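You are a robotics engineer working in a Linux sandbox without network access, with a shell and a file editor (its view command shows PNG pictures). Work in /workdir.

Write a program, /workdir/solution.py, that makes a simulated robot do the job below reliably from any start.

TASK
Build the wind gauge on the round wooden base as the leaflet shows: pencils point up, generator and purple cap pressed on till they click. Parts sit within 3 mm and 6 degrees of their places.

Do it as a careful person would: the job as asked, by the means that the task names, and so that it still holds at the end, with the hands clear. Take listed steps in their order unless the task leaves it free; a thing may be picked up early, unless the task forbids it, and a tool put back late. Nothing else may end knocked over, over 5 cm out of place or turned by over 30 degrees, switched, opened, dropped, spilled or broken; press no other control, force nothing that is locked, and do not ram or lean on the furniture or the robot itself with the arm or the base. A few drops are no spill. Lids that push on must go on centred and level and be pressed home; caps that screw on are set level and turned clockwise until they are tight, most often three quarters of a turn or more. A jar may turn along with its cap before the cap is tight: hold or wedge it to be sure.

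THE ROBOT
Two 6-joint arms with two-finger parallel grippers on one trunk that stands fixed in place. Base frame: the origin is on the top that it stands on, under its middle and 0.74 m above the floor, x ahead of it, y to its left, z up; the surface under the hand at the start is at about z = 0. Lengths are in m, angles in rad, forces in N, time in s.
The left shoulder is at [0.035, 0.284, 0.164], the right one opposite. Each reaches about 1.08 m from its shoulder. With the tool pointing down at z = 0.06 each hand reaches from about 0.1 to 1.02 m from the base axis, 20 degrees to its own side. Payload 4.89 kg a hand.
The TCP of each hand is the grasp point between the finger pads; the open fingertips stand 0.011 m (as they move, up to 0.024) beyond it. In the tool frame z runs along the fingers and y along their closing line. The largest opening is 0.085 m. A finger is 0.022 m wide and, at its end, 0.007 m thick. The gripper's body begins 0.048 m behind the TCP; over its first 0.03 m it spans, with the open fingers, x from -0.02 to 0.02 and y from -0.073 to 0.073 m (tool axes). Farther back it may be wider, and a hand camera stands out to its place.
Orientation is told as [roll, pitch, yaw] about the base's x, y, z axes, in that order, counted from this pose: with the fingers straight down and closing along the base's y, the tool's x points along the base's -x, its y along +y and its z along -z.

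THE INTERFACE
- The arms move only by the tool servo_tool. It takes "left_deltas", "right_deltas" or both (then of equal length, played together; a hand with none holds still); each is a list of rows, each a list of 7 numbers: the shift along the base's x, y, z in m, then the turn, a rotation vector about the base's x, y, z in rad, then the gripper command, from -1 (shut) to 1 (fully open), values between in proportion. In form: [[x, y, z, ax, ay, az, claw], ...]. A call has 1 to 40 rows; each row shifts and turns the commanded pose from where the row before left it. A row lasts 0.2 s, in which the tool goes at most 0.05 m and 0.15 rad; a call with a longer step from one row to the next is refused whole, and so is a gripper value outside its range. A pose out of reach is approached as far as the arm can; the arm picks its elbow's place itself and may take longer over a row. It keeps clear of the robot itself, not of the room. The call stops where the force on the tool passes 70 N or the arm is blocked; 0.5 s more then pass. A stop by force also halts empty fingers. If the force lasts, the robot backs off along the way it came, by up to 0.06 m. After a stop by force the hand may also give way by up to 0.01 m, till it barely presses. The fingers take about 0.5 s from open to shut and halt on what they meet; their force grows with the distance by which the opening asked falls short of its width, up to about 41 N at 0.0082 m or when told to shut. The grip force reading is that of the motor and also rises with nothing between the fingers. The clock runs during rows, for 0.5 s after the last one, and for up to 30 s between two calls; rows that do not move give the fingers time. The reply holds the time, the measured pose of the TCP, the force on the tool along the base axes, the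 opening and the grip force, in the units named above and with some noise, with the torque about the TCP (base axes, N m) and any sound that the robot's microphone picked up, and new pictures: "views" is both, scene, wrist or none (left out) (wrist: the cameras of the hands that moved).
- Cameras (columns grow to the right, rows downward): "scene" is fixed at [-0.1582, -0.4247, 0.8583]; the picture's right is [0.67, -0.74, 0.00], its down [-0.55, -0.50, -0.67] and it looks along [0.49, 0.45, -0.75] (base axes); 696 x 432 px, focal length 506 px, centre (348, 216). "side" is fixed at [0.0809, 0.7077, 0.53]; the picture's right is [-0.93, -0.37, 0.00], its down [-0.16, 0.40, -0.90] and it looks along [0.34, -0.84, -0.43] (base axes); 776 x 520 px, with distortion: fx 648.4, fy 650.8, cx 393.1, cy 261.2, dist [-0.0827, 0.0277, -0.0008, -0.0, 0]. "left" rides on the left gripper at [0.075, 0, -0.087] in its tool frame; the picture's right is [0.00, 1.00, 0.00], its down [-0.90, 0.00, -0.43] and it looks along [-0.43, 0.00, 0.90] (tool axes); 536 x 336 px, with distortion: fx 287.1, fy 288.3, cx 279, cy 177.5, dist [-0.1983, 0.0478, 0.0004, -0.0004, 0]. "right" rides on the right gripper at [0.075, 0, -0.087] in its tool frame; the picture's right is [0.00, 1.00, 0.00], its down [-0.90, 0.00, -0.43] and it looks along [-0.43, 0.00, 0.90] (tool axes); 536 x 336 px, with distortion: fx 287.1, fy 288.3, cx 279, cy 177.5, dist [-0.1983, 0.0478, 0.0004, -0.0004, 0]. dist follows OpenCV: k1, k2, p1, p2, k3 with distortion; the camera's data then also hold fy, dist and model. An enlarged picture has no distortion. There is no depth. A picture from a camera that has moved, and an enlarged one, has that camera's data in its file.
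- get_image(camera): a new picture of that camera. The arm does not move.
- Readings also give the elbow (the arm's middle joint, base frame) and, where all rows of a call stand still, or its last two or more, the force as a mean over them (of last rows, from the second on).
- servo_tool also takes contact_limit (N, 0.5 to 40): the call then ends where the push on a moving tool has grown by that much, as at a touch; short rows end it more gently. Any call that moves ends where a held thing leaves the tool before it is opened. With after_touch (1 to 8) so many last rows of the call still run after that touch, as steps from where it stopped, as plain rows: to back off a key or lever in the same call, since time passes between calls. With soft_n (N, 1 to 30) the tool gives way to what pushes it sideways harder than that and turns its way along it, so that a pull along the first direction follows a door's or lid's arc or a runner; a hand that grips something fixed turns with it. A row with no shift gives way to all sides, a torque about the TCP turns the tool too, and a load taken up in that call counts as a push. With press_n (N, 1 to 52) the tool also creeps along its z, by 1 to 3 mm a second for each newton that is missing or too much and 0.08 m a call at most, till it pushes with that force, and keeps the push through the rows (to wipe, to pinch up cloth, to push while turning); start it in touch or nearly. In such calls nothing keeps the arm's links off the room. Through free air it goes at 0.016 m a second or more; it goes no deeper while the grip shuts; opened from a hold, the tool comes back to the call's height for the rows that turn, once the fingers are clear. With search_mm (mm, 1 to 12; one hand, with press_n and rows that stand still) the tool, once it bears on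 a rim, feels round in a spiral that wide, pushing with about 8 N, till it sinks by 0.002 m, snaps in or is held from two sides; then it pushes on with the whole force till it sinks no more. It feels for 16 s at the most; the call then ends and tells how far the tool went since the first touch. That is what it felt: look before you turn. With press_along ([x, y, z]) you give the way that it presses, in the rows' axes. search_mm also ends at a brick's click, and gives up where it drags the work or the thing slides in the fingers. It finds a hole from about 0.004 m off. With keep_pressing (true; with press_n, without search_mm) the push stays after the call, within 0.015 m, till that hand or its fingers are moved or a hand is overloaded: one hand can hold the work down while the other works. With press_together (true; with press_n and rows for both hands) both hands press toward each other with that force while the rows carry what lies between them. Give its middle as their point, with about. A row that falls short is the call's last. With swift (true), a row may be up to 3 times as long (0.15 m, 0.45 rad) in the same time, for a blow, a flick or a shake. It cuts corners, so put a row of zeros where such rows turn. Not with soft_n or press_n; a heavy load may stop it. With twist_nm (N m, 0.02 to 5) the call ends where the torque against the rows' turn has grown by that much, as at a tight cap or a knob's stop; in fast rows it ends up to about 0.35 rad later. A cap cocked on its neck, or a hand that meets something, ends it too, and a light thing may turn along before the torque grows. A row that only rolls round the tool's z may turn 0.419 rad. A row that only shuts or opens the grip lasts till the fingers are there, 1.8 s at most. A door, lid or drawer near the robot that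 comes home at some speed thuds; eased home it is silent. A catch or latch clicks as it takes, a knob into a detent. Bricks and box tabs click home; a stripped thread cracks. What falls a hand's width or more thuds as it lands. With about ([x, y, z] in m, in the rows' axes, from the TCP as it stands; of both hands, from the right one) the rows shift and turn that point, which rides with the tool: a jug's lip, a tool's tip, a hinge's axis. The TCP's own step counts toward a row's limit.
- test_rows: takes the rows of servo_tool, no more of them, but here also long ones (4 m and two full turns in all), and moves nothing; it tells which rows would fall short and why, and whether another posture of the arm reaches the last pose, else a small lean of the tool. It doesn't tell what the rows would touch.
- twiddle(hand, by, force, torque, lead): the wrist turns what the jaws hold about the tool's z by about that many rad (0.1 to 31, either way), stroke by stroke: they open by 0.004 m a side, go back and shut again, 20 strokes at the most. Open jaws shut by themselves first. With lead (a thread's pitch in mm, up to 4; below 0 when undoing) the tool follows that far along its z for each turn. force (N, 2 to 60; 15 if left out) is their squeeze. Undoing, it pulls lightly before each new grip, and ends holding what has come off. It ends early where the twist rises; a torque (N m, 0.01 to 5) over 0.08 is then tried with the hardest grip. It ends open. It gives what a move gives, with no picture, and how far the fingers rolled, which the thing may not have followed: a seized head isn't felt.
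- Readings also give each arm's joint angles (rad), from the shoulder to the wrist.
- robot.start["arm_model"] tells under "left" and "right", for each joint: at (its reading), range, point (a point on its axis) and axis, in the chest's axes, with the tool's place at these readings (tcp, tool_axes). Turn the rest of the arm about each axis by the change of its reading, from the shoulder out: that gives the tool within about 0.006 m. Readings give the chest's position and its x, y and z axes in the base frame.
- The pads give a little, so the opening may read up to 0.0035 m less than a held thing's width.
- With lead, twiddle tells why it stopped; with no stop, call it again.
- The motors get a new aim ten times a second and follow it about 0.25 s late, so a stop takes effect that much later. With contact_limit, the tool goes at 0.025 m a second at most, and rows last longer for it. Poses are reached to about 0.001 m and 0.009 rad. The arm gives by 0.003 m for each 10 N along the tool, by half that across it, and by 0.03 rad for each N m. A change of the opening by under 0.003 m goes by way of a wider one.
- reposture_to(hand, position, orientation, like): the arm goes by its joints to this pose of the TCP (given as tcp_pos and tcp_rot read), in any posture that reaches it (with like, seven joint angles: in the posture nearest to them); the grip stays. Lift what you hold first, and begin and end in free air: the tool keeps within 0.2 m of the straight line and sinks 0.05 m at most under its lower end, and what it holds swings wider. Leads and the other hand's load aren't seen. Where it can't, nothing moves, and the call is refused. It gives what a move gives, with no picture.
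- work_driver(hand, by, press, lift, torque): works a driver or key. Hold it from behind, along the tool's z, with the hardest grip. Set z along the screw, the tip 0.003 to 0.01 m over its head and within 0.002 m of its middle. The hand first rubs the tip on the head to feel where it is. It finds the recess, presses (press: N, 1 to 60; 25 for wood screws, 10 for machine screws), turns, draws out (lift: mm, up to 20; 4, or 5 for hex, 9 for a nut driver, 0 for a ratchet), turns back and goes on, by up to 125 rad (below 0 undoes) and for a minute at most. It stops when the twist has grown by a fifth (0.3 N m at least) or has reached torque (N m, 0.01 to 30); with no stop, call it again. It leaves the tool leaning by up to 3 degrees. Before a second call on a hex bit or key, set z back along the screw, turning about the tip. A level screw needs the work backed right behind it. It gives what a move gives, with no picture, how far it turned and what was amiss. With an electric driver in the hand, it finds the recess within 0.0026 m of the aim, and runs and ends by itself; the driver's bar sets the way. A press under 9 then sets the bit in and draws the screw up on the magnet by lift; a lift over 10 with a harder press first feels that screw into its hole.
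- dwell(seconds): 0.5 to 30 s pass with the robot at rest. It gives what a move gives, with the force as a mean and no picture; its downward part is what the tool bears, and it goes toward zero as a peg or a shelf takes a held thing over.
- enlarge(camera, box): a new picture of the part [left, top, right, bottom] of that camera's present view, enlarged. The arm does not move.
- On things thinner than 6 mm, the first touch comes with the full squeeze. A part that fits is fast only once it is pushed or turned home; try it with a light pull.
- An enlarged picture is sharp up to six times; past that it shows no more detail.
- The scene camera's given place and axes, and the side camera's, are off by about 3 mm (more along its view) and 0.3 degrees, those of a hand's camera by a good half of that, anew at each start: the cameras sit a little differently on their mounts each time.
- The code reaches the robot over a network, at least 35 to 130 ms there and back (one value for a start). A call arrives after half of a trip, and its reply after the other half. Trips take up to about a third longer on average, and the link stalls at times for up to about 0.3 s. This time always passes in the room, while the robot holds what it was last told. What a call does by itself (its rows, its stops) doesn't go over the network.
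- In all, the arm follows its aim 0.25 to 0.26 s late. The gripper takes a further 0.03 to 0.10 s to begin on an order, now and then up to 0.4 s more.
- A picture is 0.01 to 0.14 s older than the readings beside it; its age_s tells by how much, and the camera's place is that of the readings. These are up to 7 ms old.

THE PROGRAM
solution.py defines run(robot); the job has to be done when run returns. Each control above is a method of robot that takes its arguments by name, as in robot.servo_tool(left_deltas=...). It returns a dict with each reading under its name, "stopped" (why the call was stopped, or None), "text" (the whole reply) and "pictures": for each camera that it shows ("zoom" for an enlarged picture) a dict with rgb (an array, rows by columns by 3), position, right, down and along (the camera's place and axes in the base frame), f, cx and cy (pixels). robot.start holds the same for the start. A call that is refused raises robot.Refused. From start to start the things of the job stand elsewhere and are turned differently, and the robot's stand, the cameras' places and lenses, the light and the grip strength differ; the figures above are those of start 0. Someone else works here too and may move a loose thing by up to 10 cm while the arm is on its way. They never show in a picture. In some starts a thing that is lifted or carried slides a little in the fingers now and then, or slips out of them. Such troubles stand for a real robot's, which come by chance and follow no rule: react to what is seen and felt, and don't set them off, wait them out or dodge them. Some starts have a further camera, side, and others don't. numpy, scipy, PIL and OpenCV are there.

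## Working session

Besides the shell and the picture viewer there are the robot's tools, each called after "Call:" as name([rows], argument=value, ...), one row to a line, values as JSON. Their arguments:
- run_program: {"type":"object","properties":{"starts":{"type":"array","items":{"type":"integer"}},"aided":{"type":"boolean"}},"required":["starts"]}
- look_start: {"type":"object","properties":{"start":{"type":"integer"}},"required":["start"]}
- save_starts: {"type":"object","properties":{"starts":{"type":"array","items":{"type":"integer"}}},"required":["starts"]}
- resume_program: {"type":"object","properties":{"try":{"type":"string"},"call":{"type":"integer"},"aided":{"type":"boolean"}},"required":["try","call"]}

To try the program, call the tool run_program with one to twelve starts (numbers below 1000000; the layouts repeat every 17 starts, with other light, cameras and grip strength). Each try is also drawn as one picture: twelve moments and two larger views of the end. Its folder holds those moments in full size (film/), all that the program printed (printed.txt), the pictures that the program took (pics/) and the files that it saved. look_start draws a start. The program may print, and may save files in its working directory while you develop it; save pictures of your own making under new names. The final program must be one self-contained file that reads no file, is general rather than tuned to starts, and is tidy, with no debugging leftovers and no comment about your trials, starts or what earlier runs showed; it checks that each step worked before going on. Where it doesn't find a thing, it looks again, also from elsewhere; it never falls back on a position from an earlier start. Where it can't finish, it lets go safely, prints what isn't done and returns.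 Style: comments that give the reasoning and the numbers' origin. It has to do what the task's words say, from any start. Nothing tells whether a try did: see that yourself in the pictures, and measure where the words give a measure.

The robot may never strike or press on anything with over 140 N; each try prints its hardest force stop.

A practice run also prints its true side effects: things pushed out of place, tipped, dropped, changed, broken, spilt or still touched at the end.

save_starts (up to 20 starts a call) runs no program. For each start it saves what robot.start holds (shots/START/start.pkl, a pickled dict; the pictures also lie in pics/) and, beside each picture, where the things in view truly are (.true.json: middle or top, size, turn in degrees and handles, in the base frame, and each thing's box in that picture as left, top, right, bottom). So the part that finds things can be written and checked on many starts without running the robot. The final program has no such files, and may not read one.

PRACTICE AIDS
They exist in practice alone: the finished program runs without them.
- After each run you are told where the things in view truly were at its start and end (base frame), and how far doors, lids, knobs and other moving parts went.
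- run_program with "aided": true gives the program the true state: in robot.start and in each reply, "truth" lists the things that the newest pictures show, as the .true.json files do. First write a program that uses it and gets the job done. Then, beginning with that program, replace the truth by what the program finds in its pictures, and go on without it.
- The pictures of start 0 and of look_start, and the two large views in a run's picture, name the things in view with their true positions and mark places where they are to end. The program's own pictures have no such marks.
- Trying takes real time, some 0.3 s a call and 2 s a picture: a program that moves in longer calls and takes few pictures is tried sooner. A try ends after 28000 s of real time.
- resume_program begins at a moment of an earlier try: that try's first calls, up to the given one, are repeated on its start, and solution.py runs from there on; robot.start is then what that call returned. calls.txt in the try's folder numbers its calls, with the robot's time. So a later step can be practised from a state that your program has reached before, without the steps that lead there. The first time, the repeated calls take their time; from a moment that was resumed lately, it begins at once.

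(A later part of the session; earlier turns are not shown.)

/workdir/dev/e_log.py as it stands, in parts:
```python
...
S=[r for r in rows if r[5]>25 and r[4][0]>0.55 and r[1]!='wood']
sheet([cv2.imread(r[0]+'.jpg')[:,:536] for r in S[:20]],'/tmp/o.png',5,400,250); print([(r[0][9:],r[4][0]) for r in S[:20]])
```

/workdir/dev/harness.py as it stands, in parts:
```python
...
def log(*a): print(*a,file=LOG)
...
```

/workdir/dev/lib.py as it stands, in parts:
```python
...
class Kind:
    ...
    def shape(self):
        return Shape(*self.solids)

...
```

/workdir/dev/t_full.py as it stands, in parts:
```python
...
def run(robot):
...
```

Call:
run_program(starts=[0,3,6,7,9,14], aided=true)

```text
start 0: the program ran to its end; ended at 1943 s after 1012 calls; force stops 0; side effects: none; picture: runs/019_start0/film.png
truly, at the start (base frame, m): half pencil middle [0.27, 0.07, 0.056], turned -90.0 degrees; spacer sleeve middle [0.205, 0.123, 0.032], turned 16.0 degrees; half pencil middle [0.325, 0.07, 0.056], turned -70.0 degrees; spacer sleeve middle [0.408, 0.084, 0.032], turned -20.0 degrees; half pencil middle [0.38, 0.07, 0.056], turned -50.0 degrees; spacer sleeve middle [0.427, -0.027, 0.032], turned -112.0 degrees; tower deck middle [0.206, -0.015, 0.022], turned 102.0 degrees; rotor hub middle [0.442, -0.253, 0.021], turned 98.0 degrees; wind scoop middle [0.241, -0.291, 0.019], turned -40.0 degrees; wind scoop middle [0.213, -0.121, 0.016], turned 4.0 degrees; wind scoop middle [0.152, -0.294, 0.007], turned 1.0 degrees; wind scoop middle [0.458, -0.156, 0.019], turned 87.0 degrees; locking disc middle [0.12, -0.213, 0.004], turned -59.0 degrees; small generator middle [0.301, -0.173, 0.043], turned -163.0 degrees; spindle cap middle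 [0.314, -0.27, 0.02], turned 68.0 degrees; tower base middle [0.335, -0.045, 0.028], turned -90.0 degrees
truly, at the end (base frame, m): half pencil middle [0.318, -0.077, 0.068], turned -120.0 degrees; spacer sleeve middle [0.318, -0.077, 0.064], turned -13.0 degrees; half pencil middle [0.317, -0.014, 0.068], turned -71.0 degrees; spacer sleeve middle [0.317, -0.014, 0.064], turned -21.0 degrees; half pencil middle [0.372, -0.045, 0.068], turned -62.0 degrees; spacer sleeve middle [0.372, -0.045, 0.064], turned -110.0 degrees; tower deck middle [0.331, -0.053, 0.094], turned 150.0 degrees; rotor hub middle [0.336, -0.045, 0.128], turned 99.0 degrees; wind scoop middle [0.338, -0.089, 0.128], turned -81.0 degrees; wind scoop middle [0.379, -0.043, 0.128], turned 9.0 degrees; wind scoop middle [0.292, -0.047, 0.128], turned -171.0 degrees; wind scoop middle [0.334, -0.001, 0.128], turned 99.0 degrees; locking disc middle [0.336, -0.045, 0.141], turned -41.0 degrees; small generator middle [0.335, -0.045, 0.123], turned -178.0 degrees; spindle cap middle [0.335, -0.045, 0.153], turned 39.0 degrees; tower base middle [0.336, -0.045, 0.028], turned -89.0 degrees
pencil 1: the pencil has been moved
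pencil 1: the pencil has been moved
pencil 1: the pencil has been moved
pencil 2: the pencil is not where it was seen
sleeve 1: the sleeve slipped out of the left hand
scoop 1: the scoop sits 2.8 mm and 0.7 degrees off
scoop 1: the scoop sits 3.7 mm and 2.4 degrees off
scoop 4: the scoop sits 3.7 mm and 0.8 degrees off
scoop 4: the scoop sits 5.2 mm and 5.5 degrees off
scoop 4: the scoop does not show in the fingers
scoop 4: the scoop sits 2.8 mm and 1.2 degrees off
scoop 4: the scoop sits 2.7 mm and 1.9 degrees off
disc: the disc is not where it was seen
osture in self.rig.retreats(hand)[:5])
        ~~~~~~~~~~~~~~~^^^^^^^^^^^^^^^^^
  File "solution.py", line 1553, in travel
    for (first, goal), then in list(orders):  # or one steps back while the other passes
        ^^^^^^^^^^^^^^^^^^^
ValueError: not enough values to unpack (expected 2, got 1)

done 15

start 3: the program ran to its end; ended at 1778 s after 919 calls; force stops 0; side effects: none; picture: runs/019_start3/film.png
truly, at the start (base frame, m): half pencil middle [0.27, 0.07, 0.056], turned -90.0 degrees; spacer sleeve middle [0.431, -0.06, 0.032], turned 160.0 degrees; half pencil middle [0.325, 0.07, 0.056], turned -70.0 degrees; spacer sleeve middle [0.422, -0.159, 0.032], turned 46.0 degrees; half pencil middle [0.38, 0.07, 0.056], turned -50.0 degrees; spacer sleeve middle [0.276, 0.2, 0.032], turned 1.0 degrees; tower deck middle [0.334, 0.213, 0.022], turned -90.0 degrees; rotor hub middle [0.185, -0.186, 0.016], turned 96.0 degrees; wind scoop middle [0.458, 0.105, 0.019], turned 99.0 degrees; wind scoop middle [0.2, -0.105, 0.015], turned 10.0 degrees; wind scoop middle [0.31, -0.2, 0.019], turned 50.0 degrees; wind scoop middle [0.25, -0.26, 0.019], turned -157.0 degrees; locking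 disc middle [0.177, -0.301, 0.004], turned -176.0 degrees; small generator middle [0.448, -0.198, 0.043], turned 165.0 degrees; spindle cap middle [0.312, -0.283, 0.02], turned -85.0 degrees; wind gauge leaflet middle [0.588, 0.008, 0.133], turned -92.0 degrees
truly, at the end (base frame, m): half pencil middle [0.318, -0.015, 0.068], turned -135.0 degrees; spacer sleeve middle [0.431, -0.06, 0.032], turned 160.0 degrees; half pencil middle [0.331, -0.04, 0.028], turned -163.0 degrees; spacer sleeve middle [0.422, -0.159, 0.032], turned 46.0 degrees; half pencil middle [0.372, -0.046, 0.068], turned -62.0 degrees; spacer sleeve middle [0.276, 0.2, 0.032], turned 1.0 degrees; tower deck middle [0.334, 0.213, 0.022], turned -90.0 degrees; rotor hub middle [0.185, -0.186, 0.016], turned 96.0 degrees; wind scoop middle [0.458, 0.105, 0.019], turned 99.0 degrees; wind scoop middle [0.2, -0.105, 0.015], turned 10.0 degrees; wind scoop middle [0.31, -0.2, 0.019], turned 50.0 degrees; wind scoop middle [0.25, -0.26, 0.019], turned -157.0 degrees; locking disc middle [0.177, -0.301, 0.004], turned -176.0 degrees; small generator middle [0.448, -0.198, 0.043], turned 165.0 degrees; spindle cap middle [0.312, -0.283, 0.02], turned -85.0 degrees; tower base middle [0.336, -0.046, 0.028], turned -90.0 degrees
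pencil 2: the pencil is not where it was seen
pencil 2: the pencil is not where it was seen
pencil 2: the pencil does not show in the fingers
pencil 3: there is no pencil to be seen
pencil 3: there is no pencil to be seen
pencil 3: there is no pencil to be seen
pencil 3: there is no pencil to be seen
pencil 3: there is no pencil to be seen
pencil 3: there is no pencil to be seen
pencil 3: there is no pencil to be seen
pencil 3: there is no pencil to be seen
osture in self.rig.retreats(hand)[:5])
        ~~~~~~~~~~~~~~~^^^^^^^^^^^^^^^^^
  File "solution.py", line 1553, in travel
    for (first, goal), then in list(orders):  # or one steps back while the other passes
        ^^^^^^^^^^^^^^^^^^^
ValueError: not enough values to unpack (expected 2, got 1)

done 2

start 6: the program ran to its end; ended at 603 s after 287 calls; force stops 0; side effects: none; picture: runs/019_start6/film.png
truly, at the start (base frame, m): half pencil middle [0.27, 0.27, 0.056], turned -90.0 degrees; spacer sleeve middle [0.459, 0.197, 0.032], turned 14.0 degrees; half pencil middle [0.325, 0.27, 0.056], turned -70.0 degrees; spacer sleeve middle [0.219, 0.321, 0.032], turned -117.0 degrees; half pencil middle [0.38, 0.27, 0.056], turned -50.0 degrees; spacer sleeve middle [0.174, 0.303, 0.02], turned -66.0 degrees; tower deck middle [0.334, 0.413, 0.022], turned -90.0 degrees; rotor hub middle [0.239, 0.121, 0.021], turned 77.0 degrees; wind scoop middle [0.438, 0.054, 0.019], turned 129.0 degrees; wind scoop middle [0.332, 0.028, 0.022], turned 165.0 degrees; wind scoop middle [0.284, -0.078, 0.019], turned 139.0 degrees; wind scoop middle [0.474, -0.114, 0.012], turned -37.0 degrees; locking disc middle [0.186, 0.031, 0.012], turned 26.0 degrees; small generator middle [0.233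, 0.188, 0.043], turned -48.0 degrees; spindle cap middle [0.177, -0.02, 0.008], turned 14.0 degrees; blue wiping cloth middle [0.295, 0.8, 0.023], its own corners [[0.339, 0.783, 0.005], [0.283, 0.709, 0.006], [0.28, 0.838, 0.035], [0.353, 0.886, 0.017]], 24% lying open
truly, at the end (base frame, m): half pencil middle [0.27, 0.27, 0.056], turned -90.0 degrees; spacer sleeve middle [0.459, 0.197, 0.032], turned 14.0 degrees; half pencil middle [0.316, 0.187, 0.068], turned -88.0 degrees; spacer sleeve middle [0.219, 0.321, 0.032], turned -117.0 degrees; half pencil middle [0.371, 0.157, 0.068], turned -60.0 degrees; spacer sleeve middle [0.174, 0.303, 0.02], turned -66.0 degrees; tower deck middle [0.334, 0.413, 0.022], turned -90.0 degrees; rotor hub middle [0.239, 0.121, 0.021], turned 77.0 degrees; wind scoop middle [0.438, 0.054, 0.019], turned 129.0 degrees; wind scoop middle [0.332, 0.028, 0.022], turned 165.0 degrees; wind scoop middle [0.284, -0.078, 0.019], turned 139.0 degrees; wind scoop middle [0.474, -0.114, 0.012], turned -37.0 degrees; locking disc middle [0.186, 0.031, 0.012], turned 26.0 degrees; small generator middle [0.233, 0.188, 0.043], turned -48.0 degrees; spindle cap middle [0.177, -0.02, 0.008], turned 14.0 degrees; tower base middle [0.335, 0.156, 0.028], turned -89.0 degrees
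pencil 3: the pencil is not where it was seen
pencil 3: the pencil is not where it was seen
pencil 3: the pencil is not where it was seen
pencil 3: the pencil is not where it was seen
pencil 3: the pencil is not where it was seen
pencil 3: the pencil is not where it was seen
pencil 3: the pencil is not where it was seen
pencil 3: the pencil is not where it was seen
osture in self.rig.retreats(hand)[:5])
        ~~~~~~~~~~~~~~~^^^^^^^^^^^^^^^^^
  File "solution.py", line 1553, in travel
    for (first, goal), then in list(orders):  # or one steps back while the other passes
        ^^^^^^^^^^^^^^^^^^^
ValueError: not enough values to unpack (expected 2, got 1)

done 2

start 7: the program ran to its end; ended at 1079 s after 585 calls; force stops 0; side effects: none; picture: runs/019_start7/film.png
truly, at the start (base frame, m): half pencil middle [0.27, 0.17, 0.056], turned -90.0 degrees; spacer sleeve middle [0.161, 0.044, 0.02], turned 173.0 degrees; half pencil middle [0.325, 0.17, 0.056], turned -70.0 degrees; spacer sleeve middle [0.424, 0.188, 0.032], turned -115.0 degrees; half pencil middle [0.38, 0.17, 0.056], turned -50.0 degrees; spacer sleeve middle [0.459, 0.106, 0.032], turned -32.0 degrees; tower deck middle [0.186, 0.191, 0.02], turned -42.0 degrees; rotor hub middle [0.236, 0.036, 0.021], turned 117.0 degrees; wind scoop middle [0.233, -0.17, 0.019], turned -62.0 degrees; wind scoop middle [0.152, -0.028, 0.007], turned -132.0 degrees; wind scoop middle [0.277, -0.055, 0.019], turned 112.0 degrees; wind scoop middle [0.436, -0.221, 0.02], turned -178.0 degrees; locking disc middle [0.415, -0.155, 0.016], turned 114.0 degrees; small generator middle [0.232, 0.104, 0.043], turned 3.0 degrees; spindle cap middle [0.334, -0.095, 0.02], turned -27.0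 degrees; wind gauge leaflet middle [0.599, -0.033, 0.133], turned -90.0 degrees
truly, at the end (base frame, m): half pencil middle [0.318, 0.025, 0.068], turned -108.0 degrees; spacer sleeve middle [0.318, 0.025, 0.064], turned 157.0 degrees; half pencil middle [0.318, 0.087, 0.068], turned -88.0 degrees; spacer sleeve middle [0.319, 0.088, 0.064], turned -120.0 degrees; half pencil middle [0.372, 0.056, 0.068], turned -46.0 degrees; spacer sleeve middle [0.373, 0.056, 0.064], turned -30.0 degrees; tower deck middle [0.346, 0.056, 0.094], turned -90.0 degrees; rotor hub middle [0.236, 0.036, 0.021], turned 117.0 degrees; wind scoop middle [0.233, -0.17, 0.019], turned -62.0 degrees; wind scoop middle [0.152, -0.028, 0.007], turned -132.0 degrees; wind scoop middle [0.277, -0.055, 0.019], turned 112.0 degrees; wind scoop middle [0.437, -0.221, 0.02], turned -178.0 degrees; locking disc middle [0.415, -0.155, 0.016], turned 114.0 degrees; small generator middle [0.232, 0.104, 0.043], turned 3.0 degrees; spindle cap middle [0.334, -0.095, 0.02], turned -27.0 degrees; tower base middle [0.336, 0.056, 0.028], turned -90.0 degrees
deck: the deck sits 16.6 mm and 0.7 degrees off
deck: the deck sits 16.7 mm and 1.1 degrees off
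deck: the deck sits 16.6 mm and 0.9 degrees off
deck: the deck sits 17.0 mm and 0.9 degrees off
deck: the deck sits 17.0 mm and 1.1 degrees off
deck: the deck sits 17.3 mm and 0.8 degrees off
deck: the deck sits 17.0 mm and 1.0 degrees off
deck: the deck sits 15.5 mm and 0.7 degrees off
osture in self.rig.retreats(hand)[:5])
        ~~~~~~~~~~~~~~~^^^^^^^^^^^^^^^^^
  File "solution.py", line 1553, in travel
    for (first, goal), then in list(orders):  # or one steps back while the other passes
        ^^^^^^^^^^^^^^^^^^^
ValueError: not enough values to unpack (expected 2, got 1)

done 6

start 9: the program ran to its end; ended at 711 s after 370 calls; force stops 0; side effects: gauge leg is still touched; picture: runs/019_start9/film.png
truly, at the start (base frame, m): half pencil middle [0.27, 0.32, 0.056], turned -90.0 degrees; spacer sleeve middle [0.348, 0.357, 0.032], turned 72.0 degrees; half pencil middle [0.325, 0.32, 0.056], turned -70.0 degrees; spacer sleeve middle [0.28, 0.289, 0.032], turned 150.0 degrees; half pencil middle [0.38, 0.32, 0.056], turned -50.0 degrees; spacer sleeve middle [0.429, 0.246, 0.032], turned -40.0 degrees; tower deck middle [0.2, 0.313, 0.022], turned -5.0 degrees; rotor hub middle [0.232, 0.176, 0.021], turned -178.0 degrees; wind scoop middle [0.428, 0.068, 0.019], turned -83.0 degrees; wind scoop middle [0.174, 0.05, 0.011], turned -168.0 degrees; wind scoop middle [0.182, 0.142, 0.007], turned 97.0 degrees; wind scoop middle [0.448, -0.032, 0.019], turned 105.0 degrees; locking disc middle [0.299, -0.019, 0.016], turned -113.0 degrees; small generator middle [0.444, 0.191, 0.043], turned -26.0 degrees; spindle cap middle [0.237, 0.094, 0.02], turned -27.0 degrees; wind gauge leaflet middle [0.594, 0.302, 0.133], turned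 -90.0 degrees
truly, at the end (base frame, m): half pencil middle [0.317, 0.236, 0.068], turned -90.0 degrees; spacer sleeve middle [0.348, 0.357, 0.032], turned 72.0 degrees; half pencil middle [0.37, 0.205, 0.068], turned -73.0 degrees; spacer sleeve middle [0.28, 0.289, 0.032], turned 150.0 degrees; half pencil middle [0.259, 0.006, 0.101], turned -47.0 degrees; spacer sleeve middle [0.429, 0.246, 0.032], turned -40.0 degrees; tower deck middle [0.2, 0.313, 0.022], turned -5.0 degrees; rotor hub middle [0.232, 0.176, 0.021], turned -178.0 degrees; wind scoop middle [0.428, 0.068, 0.019], turned -83.0 degrees; wind scoop middle [0.174, 0.05, 0.011], turned -168.0 degrees; wind scoop middle [0.182, 0.142, 0.007], turned 97.0 degrees; wind scoop middle [0.448, -0.032, 0.019], turned 105.0 degrees; locking disc middle [0.299, -0.019, 0.016], turned -113.0 degrees; small generator middle [0.444, 0.191, 0.043], turned -26.0 degrees; spindle cap middle [0.237, 0.094, 0.02], turned -28.0 degrees; tower base middle [0.334, 0.205, 0.028], turned -90.0 degrees
pencil 1: the pencil does not show in the fingers
pencil 1: there is no clear way for the left hand
pencil 2: the pencil is not where it was seen
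pencil 3: the pencil is not where it was seen
pencil 3: the pencil is not where it was seen
pencil 3: the pencil is not where it was seen
pencil 3: the pencil is not where it was seen
pencil 3: the pencil is not where it was seen
pencil 3: the pencil is not where it was seen
pencil 3: the pencil is not where it was seen
pencil 3: the pencil is not where it was seen
osture in self.rig.retreats(hand)[:5])
        ~~~~~~~~~~~~~~~^^^^^^^^^^^^^^^^^
  File "solution.py", line 1553, in travel
    for (first, goal), then in list(orders):  # or one steps back while the other passes
        ^^^^^^^^^^^^^^^^^^^
ValueError: not enough values to unpack (expected 2, got 1)

done 2

start 14: the program ran to its end; ended at 1236 s after 636 calls; force stops 0; side effects: none; picture: runs/019_start14/film.png
truly, at the start (base frame, m): half pencil middle [0.27, 0.22, 0.056], turned -90.0 degrees; spacer sleeve middle [0.178, 0.148, 0.02], turned -112.0 degrees; half pencil middle [0.325, 0.22, 0.056], turned -70.0 degrees; spacer sleeve middle [0.16, 0.192, 0.02], turned 163.0 degrees; half pencil middle [0.38, 0.22, 0.056], turned -50.0 degrees; spacer sleeve middle [0.262, 0.264, 0.032], turned -28.0 degrees; tower deck middle [0.334, 0.363, 0.022], turned -90.0 degrees; rotor hub middle [0.243, -0.11, 0.021], turned 85.0 degrees; wind scoop middle [0.163, 0.04, 0.007], turned 34.0 degrees; wind scoop middle [0.357, 0.028, 0.019], turned 174.0 degrees; wind scoop middle [0.161, -0.054, 0.007], turned -147.0 degrees; wind scoop middle [0.411, -0.157, 0.019], turned -47.0 degrees; locking disc middle [0.44, -0.032, 0.016], turned -6.0 degrees; small generator middle [0.438, 0.134, 0.043], turned 140.0 degrees; spindle cap middle [0.377, -0.019, 0.02], turned 78.0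 degrees; wind gauge leaflet middle [0.613, 0.051, 0.133], turned -87.0 degrees
truly, at the end (base frame, m): half pencil middle [0.319, 0.074, 0.068], turned -100.0 degrees; spacer sleeve middle [0.318, 0.136, 0.064], turned -131.0 degrees; half pencil middle [0.318, 0.136, 0.068], turned -83.0 degrees; spacer sleeve middle [0.319, 0.074, 0.064], turned 132.0 degrees; half pencil middle [0.372, 0.106, 0.068], turned -61.0 degrees; spacer sleeve middle [0.372, 0.106, 0.064], turned -38.0 degrees; tower deck middle [0.346, 0.105, 0.094], turned -89.0 degrees; rotor hub middle [0.243, -0.11, 0.021], turned 85.0 degrees; wind scoop middle [0.163, 0.04, 0.007], turned 34.0 degrees; wind scoop middle [0.357, 0.028, 0.019], turned 174.0 degrees; wind scoop middle [0.161, -0.054, 0.007], turned -147.0 degrees; wind scoop middle [0.412, -0.156, 0.019], turned -47.0 degrees; locking disc middle [0.44, -0.032, 0.016], turned -6.0 degrees; small generator middle [0.438, 0.134, 0.043], turned 140.0 degrees; spindle cap middle [0.377, -0.019, 0.02], turned 78.0 degrees; tower base middle [0.336, 0.105, 0.028], turned -89.0 degrees
pencil 3: the pencil is not where it was seen
pencil 3: the pencil is not where it was seen
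pencil 3: the pencil is not where it was seen
pencil 3: the pencil is not where it was seen
pencil 3: the pencil is not where it was seen
deck: the deck has been moved
deck: the deck sits 17.5 mm and 1.4 degrees off
deck: the deck sits 16.0 mm and 0.9 degrees off
deck: the deck sits 14.8 mm and 0.4 degrees off
deck: the deck sits 15.0 mm and 0.3 degrees off
deck: the deck sits 16.9 mm and 1.0 degrees off
deck: the deck sits 15.7 mm and 0.7 degrees off
deck: the deck sits 15.8 mm and 0.7 degrees off
osture in self.rig.retreats(hand)[:5])
        ~~~~~~~~~~~~~~~^^^^^^^^^^^^^^^^^
  File "solution.py", line 1553, in travel
    for (first, goal), then in list(orders):  # or one steps back while the other passes
        ^^^^^^^^^^^^^^^^^^^
ValueError: not enough values to unpack (expected 2, got 1)

done 6
```

View /workdir/runs/019_start0/film.png

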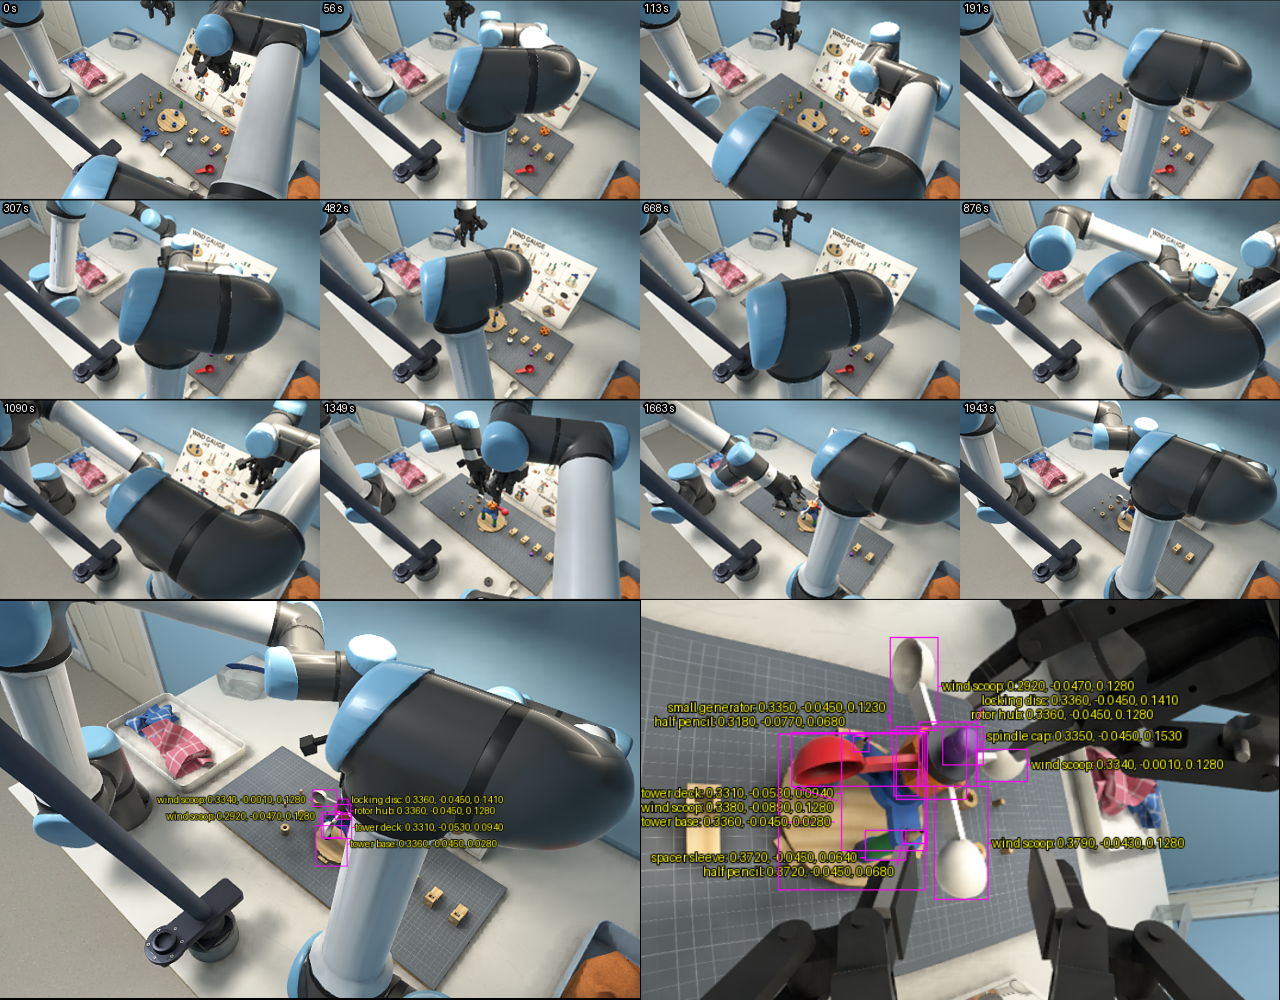

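```bash
cd /workdir; sed -n '/===== pencil 1/,/===== pencil 3/p' runs/019_start0/log.txt | grep -E "rec|fit|SETB|>  ?[a-z]|====|CHECK" | grep -v "^   #" | cut -c1-170 | head -70
```

```text
===== pencil 1 call 85 pics 43 real 263 in calls 176
 > scan
 > scan
 > inspect
   rec088_56_yellow at[382.64  73.6   56.02] tilt2 ev61 like[0.8] err4.5 t0.7
   rec093_57_yellow at[380.27  69.4   55.6 ] tilt1 ev127 like[0.86 0.74] err0.8 t2.2
 > pick
   fit097_58_pencil moved[ 0.02 -0.06  0.09 -0.06 -0.03 -0.  ] at[380.21  69.75  11.7 ] tilt0.5 sc[0.17 0.91 0.79]
  SETBACK the pencil has been moved
 > free_hands
 > scan
 > scan
 > inspect
   rec102_59_yellow at[382.48  73.86  55.67] tilt2 ev62 like[0.8] err4.6 t0.7
   rec107_60_yellow at[380.39  70.12  55.35] tilt0 ev125 like[0.85 0.73] err0.8 t2.0
 > pick
   fit112_61_pencil moved[-0.19  0.12  0.25  0.08  0.14 -0.  ] at[379.9   70.22  11.6 ] tilt0.5 sc[0.35 0.9  0.79]
  SETBACK the pencil has been moved
 > free_hands
 > scan
 > scan
 > inspect
   rec117_62_yellow at[382.47  73.92  55.84] tilt2 ev59 like[0.79] err4.6 t1.3
   rec122_63_yellow at[380.31  70.1   55.13] tilt0 ev130 like[0.86 0.77] err0.9 t2.9
 > pick
   fit127_64_pencil moved[-0.18  0.12  0.23  0.07  0.13 -0.  ] at[379.85  70.22  11.36] tilt0.5 sc[0.32 0.92 0.79]
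  SETBACK the pencil has been moved
 > free_hands
 > scan
 > scan
 > inspect
   rec132_65_yellow at[382.33  73.97  55.57] tilt2 ev60 like[0.79] err4.6 t0.8
   rec137_66_yellow at[380.28  70.27  55.24] tilt0 ev130 like[0.86 0.76] err0.9 t2.3
 > pick
   fit142_67_pencil moved[-0.16  0.08  0.49 -0.02  0.06  0.  ] at[379.84  70.35  11.73] tilt0.4 sc[0.52 0.93 0.77]
 > close_on
 > bring
 > take_aim
   fit153_68_pencil moved[-0.51  0.24  0.58  0.35 -0.61 -0.  ] at[370.59 -44.56  58.62] tilt1.0 sc[0.82 0.77]
   fit153_69_base moved[-0.16  0.31 -0.21 -0.17  0.29  0.02] at[334.99 -44.73  11.63] tilt0.2 sc[0.86 0.73]
 > insert
 > let_go
 > check
   fit166_70_base moved[-0.04  0.12 -0.02  0.02 -0.14  0.1 ] at[334.95 -44.61  11.61] tilt0.1 sc[0.79 0.87]
   fit166_71_pencil moved[ 0.88  0.67 -1.42  0.52 -0.67  0.  ] at[371.61 -43.65  23.3 ] tilt0.6 sc[0.85 0.83]
  CHECK pencil 1 [ 0.64  0.75 -0.27  0.33 -0.51 -0.  ]
===== pencil 2 call 166 pics 67 real 475 in calls 359
 > scan
 > scan
 > inspect
   rec169_72_yellow at[319.81  66.99  54.94] tilt3 ev69 like[0.88] err6.1 t0.7
   rec173_73_yellow at[318.36  66.14  54.72] tilt0 ev65 like[0.05 0.9 ] err7.8 t2.4
  SETBACK the pencil is not where it was seen
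 > free_hands
 > scan
   rec177_74_yellow at[325.82  71.07  56.45] tilt1 ev54 like[0.79] err1.4 t0.8
   rec178_75_white at[511.06  71.93  40.52] tilt3 ev18 like[0.4] err235.0 t1.2
   rec178_76_metal at[470.89  44.45  41.11] tilt123 ev-20 like[0.26] err275.9 t0.7
   rec178_77_black at[471.42  46.55  41.85] tilt101 ev-32 like[0.] err438.5 t0.4
 > scan
 > scan
 > inspect
   rec181_78_yellow at[326.42  67.36  56.14] tilt2 ev72 like[0.87] err3.0 t0.6
   rec185_79_yellow at[324.9   69.95  55.59] tilt0 ev133 like[0.79 0.86] err0.4 t2.1
 > pick
   fit190_80_pencil moved[-0.05  0.12 -0.02  0.   -0.04 -0.  ] at[325.    70.21  11.57] tilt0.3 sc[0.76 0.78 0.9 ]
 > close_on
 > bring
 > take_aim
   fit201_81_pencil moved[ 0.4   0.55 -1.04 -1.14  0.54  0.  ] at[317.22 -13.66  56.33] tilt1.4 sc[0.77 0.71]
```

```bash
cd /workdir && cat > dev/pics.py <<'EOF'
import sys,cv2,glob,numpy as np
# usage: pics.py run tag tag ... -> /tmp/o.png (each overlay strip on its own row, 2 per row if narrow)
W=int(sys.argv[1]); tiles=[]
for a in sys.argv[2:]:
    a,*sel=a.split(':'); run,tag=a.split('/')
    f=sorted(glob.glob(f'/workdir/runs/{run.replace("_","_start")}/{tag}*.jpg'))[0]; im=cv2.imread(f); w=804 if 'fit' in f.split('/')[-1] else 536
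    for i in range(im.shape[1]//w):
        if sel and str(i) not in sel[0]: continue
        t=cv2.resize(im[:,i*w:(i+1)*w],(W,int(W*.62)),interpolation=cv2.INTER_AREA); cv2.putText(t,f'{a} {i}',(4,14),0,.45,(0,255,255),1); tiles.append(t)
c=1500//W
while len(tiles)%c and len(tiles)>c: tiles.append(tiles[0]*0)
cv2.imwrite('/tmp/o.png',np.vstack([np.hstack(tiles[i:i+c]) for i in range(0,len(tiles),c)]))
EOF
cat > dev/lg <<'EOF'
#!/bin/bash
# usage: lg RUN_START 'from' 'to' [all]
f=/workdir/runs/${1/_/_start}/log.txt
if [ -n "$4" ]; then sed -n "/$2/,/$3/p" $f | cut -c1-200; else sed -n "/$2/,/$3/p" $f | grep -E "rec|fit|SETB|====|CHECK|TEXT|plan|lean" | grep -v "^   #" | cut -c1-170; fi
EOF
chmod +x dev/lg; dev/lg 019_6 '===== pencil 3' 'zzz' | grep -E "yellow|SETB" | head -8;  dev/lg 019_3 '===== pencil 2' '===== pencil 3' | grep -E "yellow|SETB|fit|lean|CHECK" | head -40; dev/lg 019_9 '===== pencil 1' '===== pencil 2' | grep -E "yellow|SETB|fit|lean|CHECK" | head -30
```

```text
   rec190_78_yellow at[275.31 272.79  56.03] tilt2 ev72 like[0.87] err6.0 t0.9
   rec195_79_yellow at[275.73 273.02  56.24] tilt0 ev71 like[0.21 0.86] err6.5 t2.7
  SETBACK the pencil is not where it was seen
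   rec200_81_yellow at[269.52 270.92  55.46] tilt1 ev54 like[0.79] err1.2 t0.6
   rec204_85_yellow at[260.47 270.37  54.67] tilt3 ev81 like[0.96] err9.6 t0.6
  SETBACK the left arm fell short of its goal: out of reach
   rec210_86_yellow at[261.89 270.35  54.9 ] tilt1 ev83 like[0.18 0.95] err8.2 t2.8
  SETBACK the pencil is not where it was seen
   rec116_58_yellow at[319.37  65.99  54.45] tilt3 ev73 like[0.89] err7.1 t1.0
   rec120_59_yellow at[318.99  65.76  54.34] tilt0 ev66 like[0.09 0.9 ] err7.5 t3.0
  SETBACK the pencil is not where it was seen
   rec124_60_yellow at[325.3   70.96  56.51] tilt1 ev56 like[0.8] err1.1 t1.2
   rec127_61_yellow at[326.25  67.96  56.03] tilt2 ev69 like[0.85] err2.4 t0.7
   rec131_62_yellow at[325.22  69.75  55.44] tilt0 ev128 like[0.75 0.87] err0.6 t3.3
     right w7 lean0 az-135 tip[ 0.  0. 46.] gap4 so0.04 c0.2+0.1
     right w7 lean0 az-135 tip[ 0.  0. 46.] gap4 so0.04 c0.2+0.1
   fit136_63_pencil moved[-0.1   0.16  0.01  0.08  0.02  0.  ] at[325.18  69.89  11.45] tilt0.1 sc[0.71 0.75 0.91]
   fit147_64_pencil moved[-0.    0.09  0.98  0.67 -0.24  0.  ] at[318.32 -14.15  58.53] tilt0.8 sc[0.91 0.72]
   fit147_65_base moved[-0.18 -0.25 -0.08 -0.16  0.02 -0.17] at[335.62 -45.46  11.85] tilt0.1 sc[0.85 0.74]
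   fit160_66_base moved[-0.04  0.06 -0.02  0.12 -0.06  0.1 ] at[335.58 -45.4   11.83] tilt0.0 sc[0.88 0.9 ]
   fit160_67_pencil moved[-0.56 -0.96 -0.29 -0.47  1.61  0.  ] at[317.21 -14.23  24.14] tilt1.9 sc[0.1  0.23]
   rec164_68_yellow at[ 213.83 -122.95   31.26] tilt93 ev-22 like[0.01] err144.2 t0.7
  SETBACK the pencil is not where it was seen
   rec248_85_yellow at[272.96  75.75  54.03] tilt3 ev69 like[0.88] err6.8 t0.6
   rec252_86_yellow at[269.66  70.38  78.5 ] tilt0 ev64 like[0.66 0.45] err22.5 t2.4
     right w7 lean0 az-123 tip[ 0.  0. 46.] gap4 so0.04 c0.2+0.1
     right w7 lean0 az-135 tip[ 0.  0. 46.] gap4 so0.04 c0.2+0.1
   fit257_87_pencil moved[ 0.34 -0.27 -0.17 -0.04  0.05 -0.  ] at[270.21  69.97  34.34] tilt0.3 sc[0.46 0.64 0.41]
   fit269_88_pencil moved[-2.77 -3.54 -5.37 -3.51  2.94  0.01] at[314.39 -17.7   52.56] tilt4.8 sc[0.35 0.22]
  SETBACK the pencil does not show in the fingers
   rec285_89_yellow at[460.33  -5.    45.49] tilt1 ev49 like[0.91] err13.4 t0.6
   rec344_118_yellow at[457.96  -9.68  47.64] tilt1 ev71 like[0.83] err15.2 t1.1
   rec348_119_yellow at[458.12   2.37  55.35] tilt0 ev165 like[0.85 0.82] err0.9 t2.1
     left w7 lean0 az150 tip[ 0.  0. 46.] gap4 so0.04 c0.2+0.1
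     left w7 lean0 az135 tip[ 0.  0. 46.] gap4 so0.04 c0.2+0.1
   fit352_120_pencil moved[ 0.27  0.09 -0.04 -0.2  -0.13 -0.  ] at[458.43   2.49  11.32] tilt0.2 sc[0.83 0.79 0.8 ]
   fit363_121_pencil moved[ 0.11  0.03 -0.17 -0.12 -0.26 -0.  ] at[318.29 -14.15  57.15] tilt0.4 sc[0.78 0.58]
   fit363_122_base moved[-0.08 -0.58 -0.02 -0.09 -0.06  0.66] at[335.49 -45.98  11.81] tilt0.1 sc[0.83 0.78]
   fit374_123_base moved[-0.16 -0.24  0.06 -0.07 -0.04 -0.21] at[335.33 -46.22  11.87] tilt0.2 sc[0.84 0.76]
   fit374_124_pencil moved[ 1.66 -3.05  0.14 -1.74 -0.77 -0.01] at[319.66 -17.9   24.19] tilt2.1 sc[0.69 0.89]
  CHECK pencil 2 [ 2.4  -2.85  0.43 -1.63 -1.01 -0.  ]
   rec101_60_yellow at[382.6  324.83  56.33] tilt3 ev67 like[0.84] err5.5 t0.9
   rec106_61_yellow at[379.95 320.04  55.5 ] tilt0 ev122 like[0.79 0.77] err0.5 t2.1
     right w7 lean0 az-120 tip[ 0.  0. 46.] gap4 so0.04 c0.2+0.1
     right w7 lean0 az-120 tip[ 0.  0. 46.] gap4 so0.04 c0.2+0.1
   fit110_62_pencil moved[-0.08  0.03 -0.05 -0.08 -0.01  0.  ] at[379.79 319.96  11.46] tilt0.2 sc[0.8  0.83 0.77]
   fit121_63_pencil moved[-0.25 -0.21 -1.25 -0.34  0.07  0.  ] at[370.79 205.56  56.9 ] tilt0.3 sc[0.84 0.44]
  SETBACK the pencil does not show in the fingers
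  SETBACK there is no clear way for the right hand
   rec125_64_yellow at[361.15 -91.72 265.15] tilt0 ev7 like[nan] err0.9 t0.5
   rec129_65_yellow at[388.53 -56.21 312.13] tilt59 ev0 like[nan nan] err0.5 t0.4
     left w7 lean59 az163 tip[ 0.  0. 46.] gap4 so0.04 c1.1+0.1
     left w7 lean0 az165 tip[ 0.  0. 46.] gap4 so0.04 c0.2+0.1
  SETBACK there is no clear way for the left hand
  SETBACK there is no clear way for the right hand
   rec133_66_yellow at[325.02 321.63  55.75] tilt1 ev71 like[0.86] err1.7 t0.8
   rec137_67_yellow at[325.05 319.88  56.05] tilt0 ev137 like[0.81 0.85] err0.1 t1.6
     right w7 lean0 az-120 tip[ 0.  0. 46.] gap4 so0.06 c0.3+0.1
     right w7 lean0 az-120 tip[ 0.  0. 46.] gap4 so0.04 c0.2+0.1
   fit142_68_pencil moved[ 0.01 -0.03  0.04 -0.01  0.01 -0.  ] at[325.07 319.81  12.09] tilt0.1 sc[0.77 0.77 0.82]
   fit154_69_pencil moved[ 0.23  0.08 -0.55 -0.9  -0.02 -0.  ] at[370.8  205.4   56.74] tilt0.7 sc[0.74 0.9 ]
   fit154_70_base moved[ 0.06 -0.01 -0.07 -0.19 -0.05  0.06] at[334.94 205.08  11.76] tilt0.2 sc[0.86 0.69]
   fit167_71_base moved[-0.5  -0.07 -0.01  0.09  0.    0.03] at[334.44 205.01  11.75] tilt0.1 sc[0.86 0.84]
   fit167_72_pencil moved[ 0.14 -0.05  0.37  0.62  0.02  0.  ] at[370.57 205.73  23.51] tilt0.4 sc[0.87 0.89]
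  CHECK pencil 1 [ 0.13  0.73 -0.24  0.45 -0.05  0.  ]
```

```bash
cd /workdir && python dev/pics.py 500 019_6/rec195 019_0/fit097:0 019_3/fit160_67 019_3/rec252 019_9/fit121 019_3/fit374_124 019_3/fit269:0
```

```text
(no output)
```

View /tmp/o.png

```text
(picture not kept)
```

```bash
cd /workdir && dev/lg 019_3 'fit147_65' 'rec164' all; dev/lg 019_0 '===== sleeve 1' '===== sleeve 2' all | grep -B8 -A8 "slipped"
```

```text
   fit147_65_base moved[-0.18 -0.25 -0.08 -0.16  0.02 -0.17] at[335.62 -45.46  11.85] tilt0.1 sc[0.85 0.74]
 > insert
   #148 t286.9 r 4r d[  0.01   1.07 -10.73] c-1.00 {'soft_n': 30, 'contact_limit': 5} -> [318.2 -12.8 117.2] F[-0.1, 0.0, 0.8] op6.5 
   #149 t287.8 r 2r d[ 0.21 -0.53  0.  ] c-1.00 {'press_n': 1} -> [318.1 -12.9 116. ] F[0.4, -0.1, 0.3] op6.5 
   #150 t288.8 r 2r d[ 0.31 -0.43 -0.  ] c-1.00 {'press_n': 1} -> [318.5 -14.4 116.1] F[0.4, 0.5, 0.6] op6.5 
   #151 t289.7 r 2r d[-0.09  1.07  0.  ] c-1.00 {'press_n': 1} -> [318.1 -12.9 114.7] F[0.7, -0.2, -0.4] op6.5 
   #152 t291.5 r 6r d[0. 0. 0.] c-1.00 {'press_n': 4} -> [318.1 -13.1 106.4] F[-0.05, 0.09, 0.04] op6.5 
   #153 t293.2 r 6r d[0. 0. 0.] c-1.00 {'press_n': 4} -> [318.3 -12.9  98. ] F[0.08, 0.03, 0.13] op6.5 
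   #154 t295.0 r 6r d[0. 0. 0.] c-1.00 {'press_n': 4} -> [318.5 -12.2  93.7] F[-0.34, -0.21, 2.47] op6.5 
   #155 t296.8 r 6r d[0. 0. 0.] c-1.00 {'press_n': 4} -> [318.5 -12.6  93.7] F[-0.33, 0.1, 4.08] op6.5 
 > let_go
   #156 t298.1 r 3r d[0. 0. 0.] c-0.64 {} -> [318.8 -12.7  92.8] F[0.08, -0.27, 0.54] op14.7 
   #157 t300.3 r 8r d[ 0.69  0.5  59.99] c-0.64 {'soft_n': 30} -> [318.6 -11.9 153.1] F[0.3, 0.5, 0.4] op14.7 
 > check
   fit160_66_base moved[-0.04  0.06 -0.02  0.12 -0.06  0.1 ] at[335.58 -45.4   11.83] tilt0.0 sc[0.88 0.9 ]
   fit160_67_pencil moved[-0.56 -0.96 -0.29 -0.47  1.61  0.  ] at[317.21 -14.23  24.14] tilt1.9 sc[0.1  0.23]
 > inspect
   #161 t304.9 r 8r d[-52.78 -12.77 138.72] c0.04 {} -> [266.8 -25.7 290.4] F[-0.01, -0.29, -0.16] op44.0 
   #162 t307.7 l 11r d[-53.38  -3.42 -27.82] c0.04 {} -> [343.1  59.6 105.6] F[-0.37, 0.09, -0.2] op44.2 
   rec164_68_yellow at[ 213.83 -122.95   31.26] tilt93 ev-22 like[0.01] err144.2 t0.7
   #264 t506.1 l 4r d[ 1.78  0.74 -9.29] c-0.46 {'soft_n': 30, 'contact_limit': 5} -> [427.2 -26.9  81. ] F[-1.0, -0.6, -0.1] op23.3 
   #265 t508.4 l 9r d[  0.11   0.1  -30.29] c-0.46 {'soft_n': 30, 'contact_limit': 5} -> [427.  -26.7  50. ] F[-0.3, 0.4, 0.8] op23.3 
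   #266 t509.8 l 3r d[0. 0. 0.] c-1.00 {} -> [427.1 -26.7  50.1] F[-0.01, 0.02, 0.5] op14.8 
   #267 t511.6 l 6r d[ 0.  0. 45.] c-1.00 {'soft_n': 30} -> [427.2 -26.8  95.5] F[0.1, -0.5, 0.0] op14.8 
 > bring
   #268 t514.2 r 10r d[ -83.76 -147.77  100.28] c0.04 {} -> [  73.5 -129.8  392.2] F[0.08, -0.24, 0.15] op44.3 
   #269 t516.1 l 10r d[-57.64 -16.66  82.16] c-1.00 {} -> [406.2 -34.5 176.2] F[-0.4, 0.3, -0.7] op0.0 stopped in row 7 (left hand): the held thing left the tool; the commanded pose is now the measure
      TEXT ['stopped in row 7 (left hand): the held thing left the tool; the commanded pose is now the measured one'] ['stopped in row 7 (left hand)']
  SETBACK the sleeve slipped out of the left hand
 > free_hands
 > scan
   #270 t520.0 l 16r d[-64.26 -41.32  72.92] c0.04 {} -> [341.9 -75.4 249. ] F[-0.24, -0.03, 0.28] op44.9 
   rec273_96_green at[428.67 -28.91  30.46] tilt0 ev123 like[0.96] err2.0 t0.3
 > scan
 > scan
 > inspect
   #274 t527.8 l 24r d[ 123.9    74.57 -144.78] c0.04 {} -> [465.1  -1.2 103.8] F[-0.11, -0.28, -0.13] op44.9 
```

```bash
cd /workdir && python dev/pics.py 750 019_3/fit147_64 019_3/fit363_121; grep -n -E "^(14[0-9]|15[0-9])" runs/019_start3/calls.txt | cut -c1-200; python - <<'EOF'
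import json,glob
for n in ('136','143','147','159','160'):
    for f in glob.glob(f'/workdir/runs/019_start3/pics/{n}*'): print(f)
EOF
```

```text
140:140 275.4 s servo_tool
141:141 277.9 s servo_tool
142:142 278.9 s servo_tool
143:143 279.9 s dwell
144:144 280.0 s enlarge
145:145 283.5 s servo_tool
146:146 284.5 s dwell
147:147 284.6 s enlarge
148:148 286.9 s servo_tool
149:149 287.8 s servo_tool
150:150 288.8 s servo_tool
151:151 289.7 s servo_tool
152:152 291.5 s servo_tool
153:153 293.2 s servo_tool
154:154 295.0 s servo_tool
155:155 296.8 s servo_tool
156:156 298.1 s servo_tool
157:157 300.3 s servo_tool
158:158 301.3 s dwell
159:159 301.4 s enlarge
/workdir/runs/019_start3/pics/159_zoom.json
/workdir/runs/019_start3/pics/159_zoom.png
```

View /tmp/o.png

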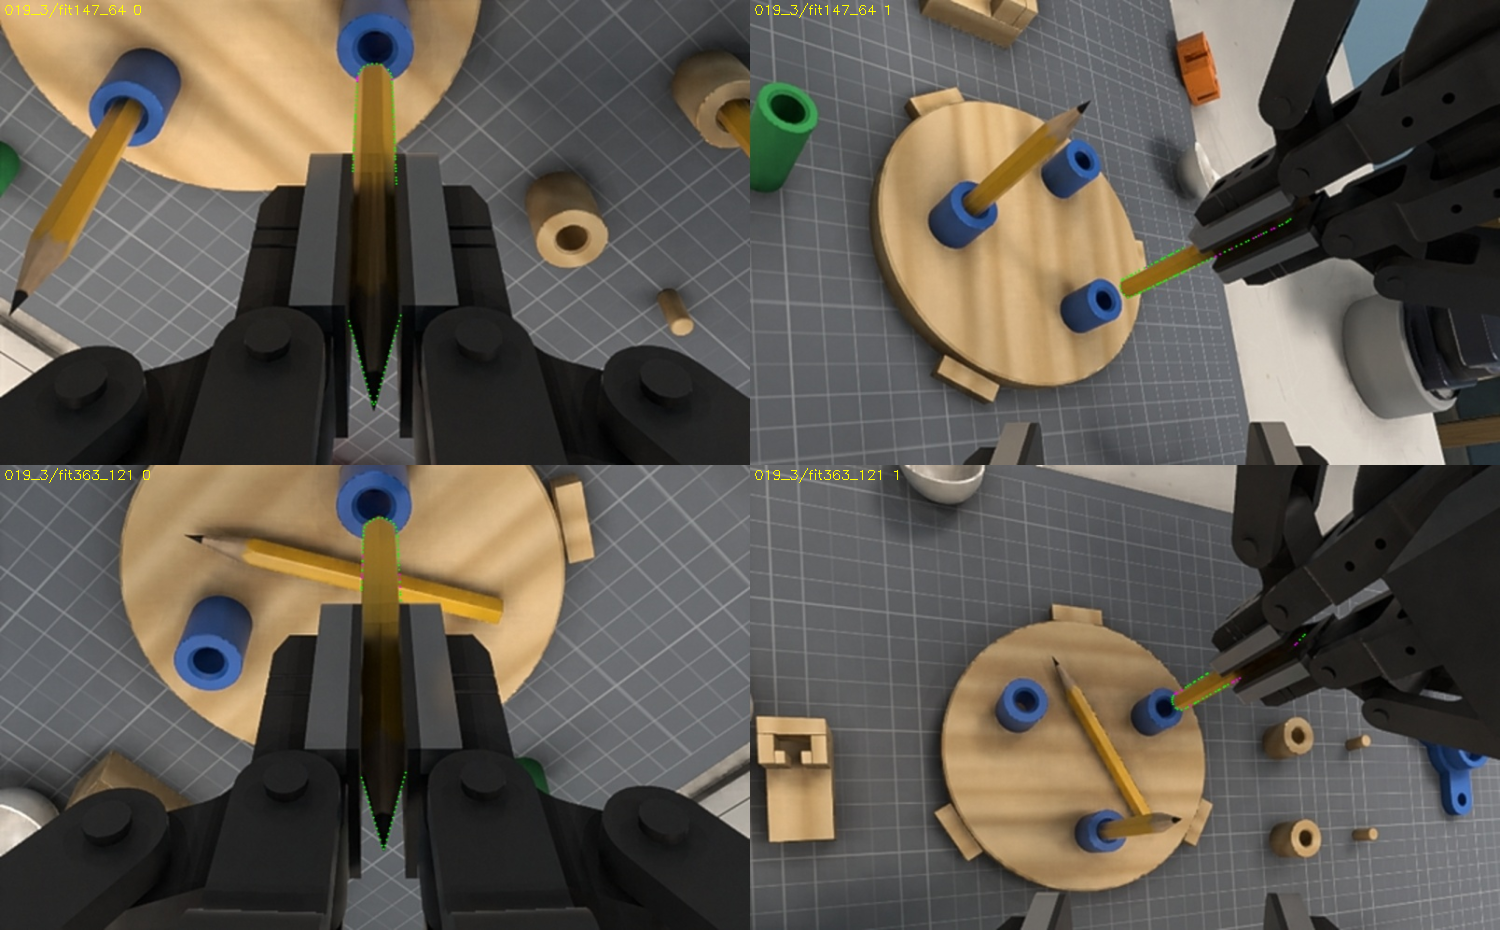

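```bash
cd /workdir && cat > solution.py <<'EOF'
import numpy as np
def run(robot):
    def see(tag):
        r=robot.get_image(camera='left')
        print(tag,r['time'],r['right_tcp_pos'],[(t['centre'],t.get('size')) for t in r['truth'] if t['name']=='half pencil' and t['centre'][1]<0.03])
    z=[0]*6
    see('before')
    robot.servo_tool(right_deltas=[z+[-0.64]]*3); see('opened')
    for i in range(4):
        robot.servo_tool(right_deltas=[[0,0,0.0075,0,0,0,-0.64]]*2,soft_n=30); see('up')
EOF
```

```text
(no output)
```

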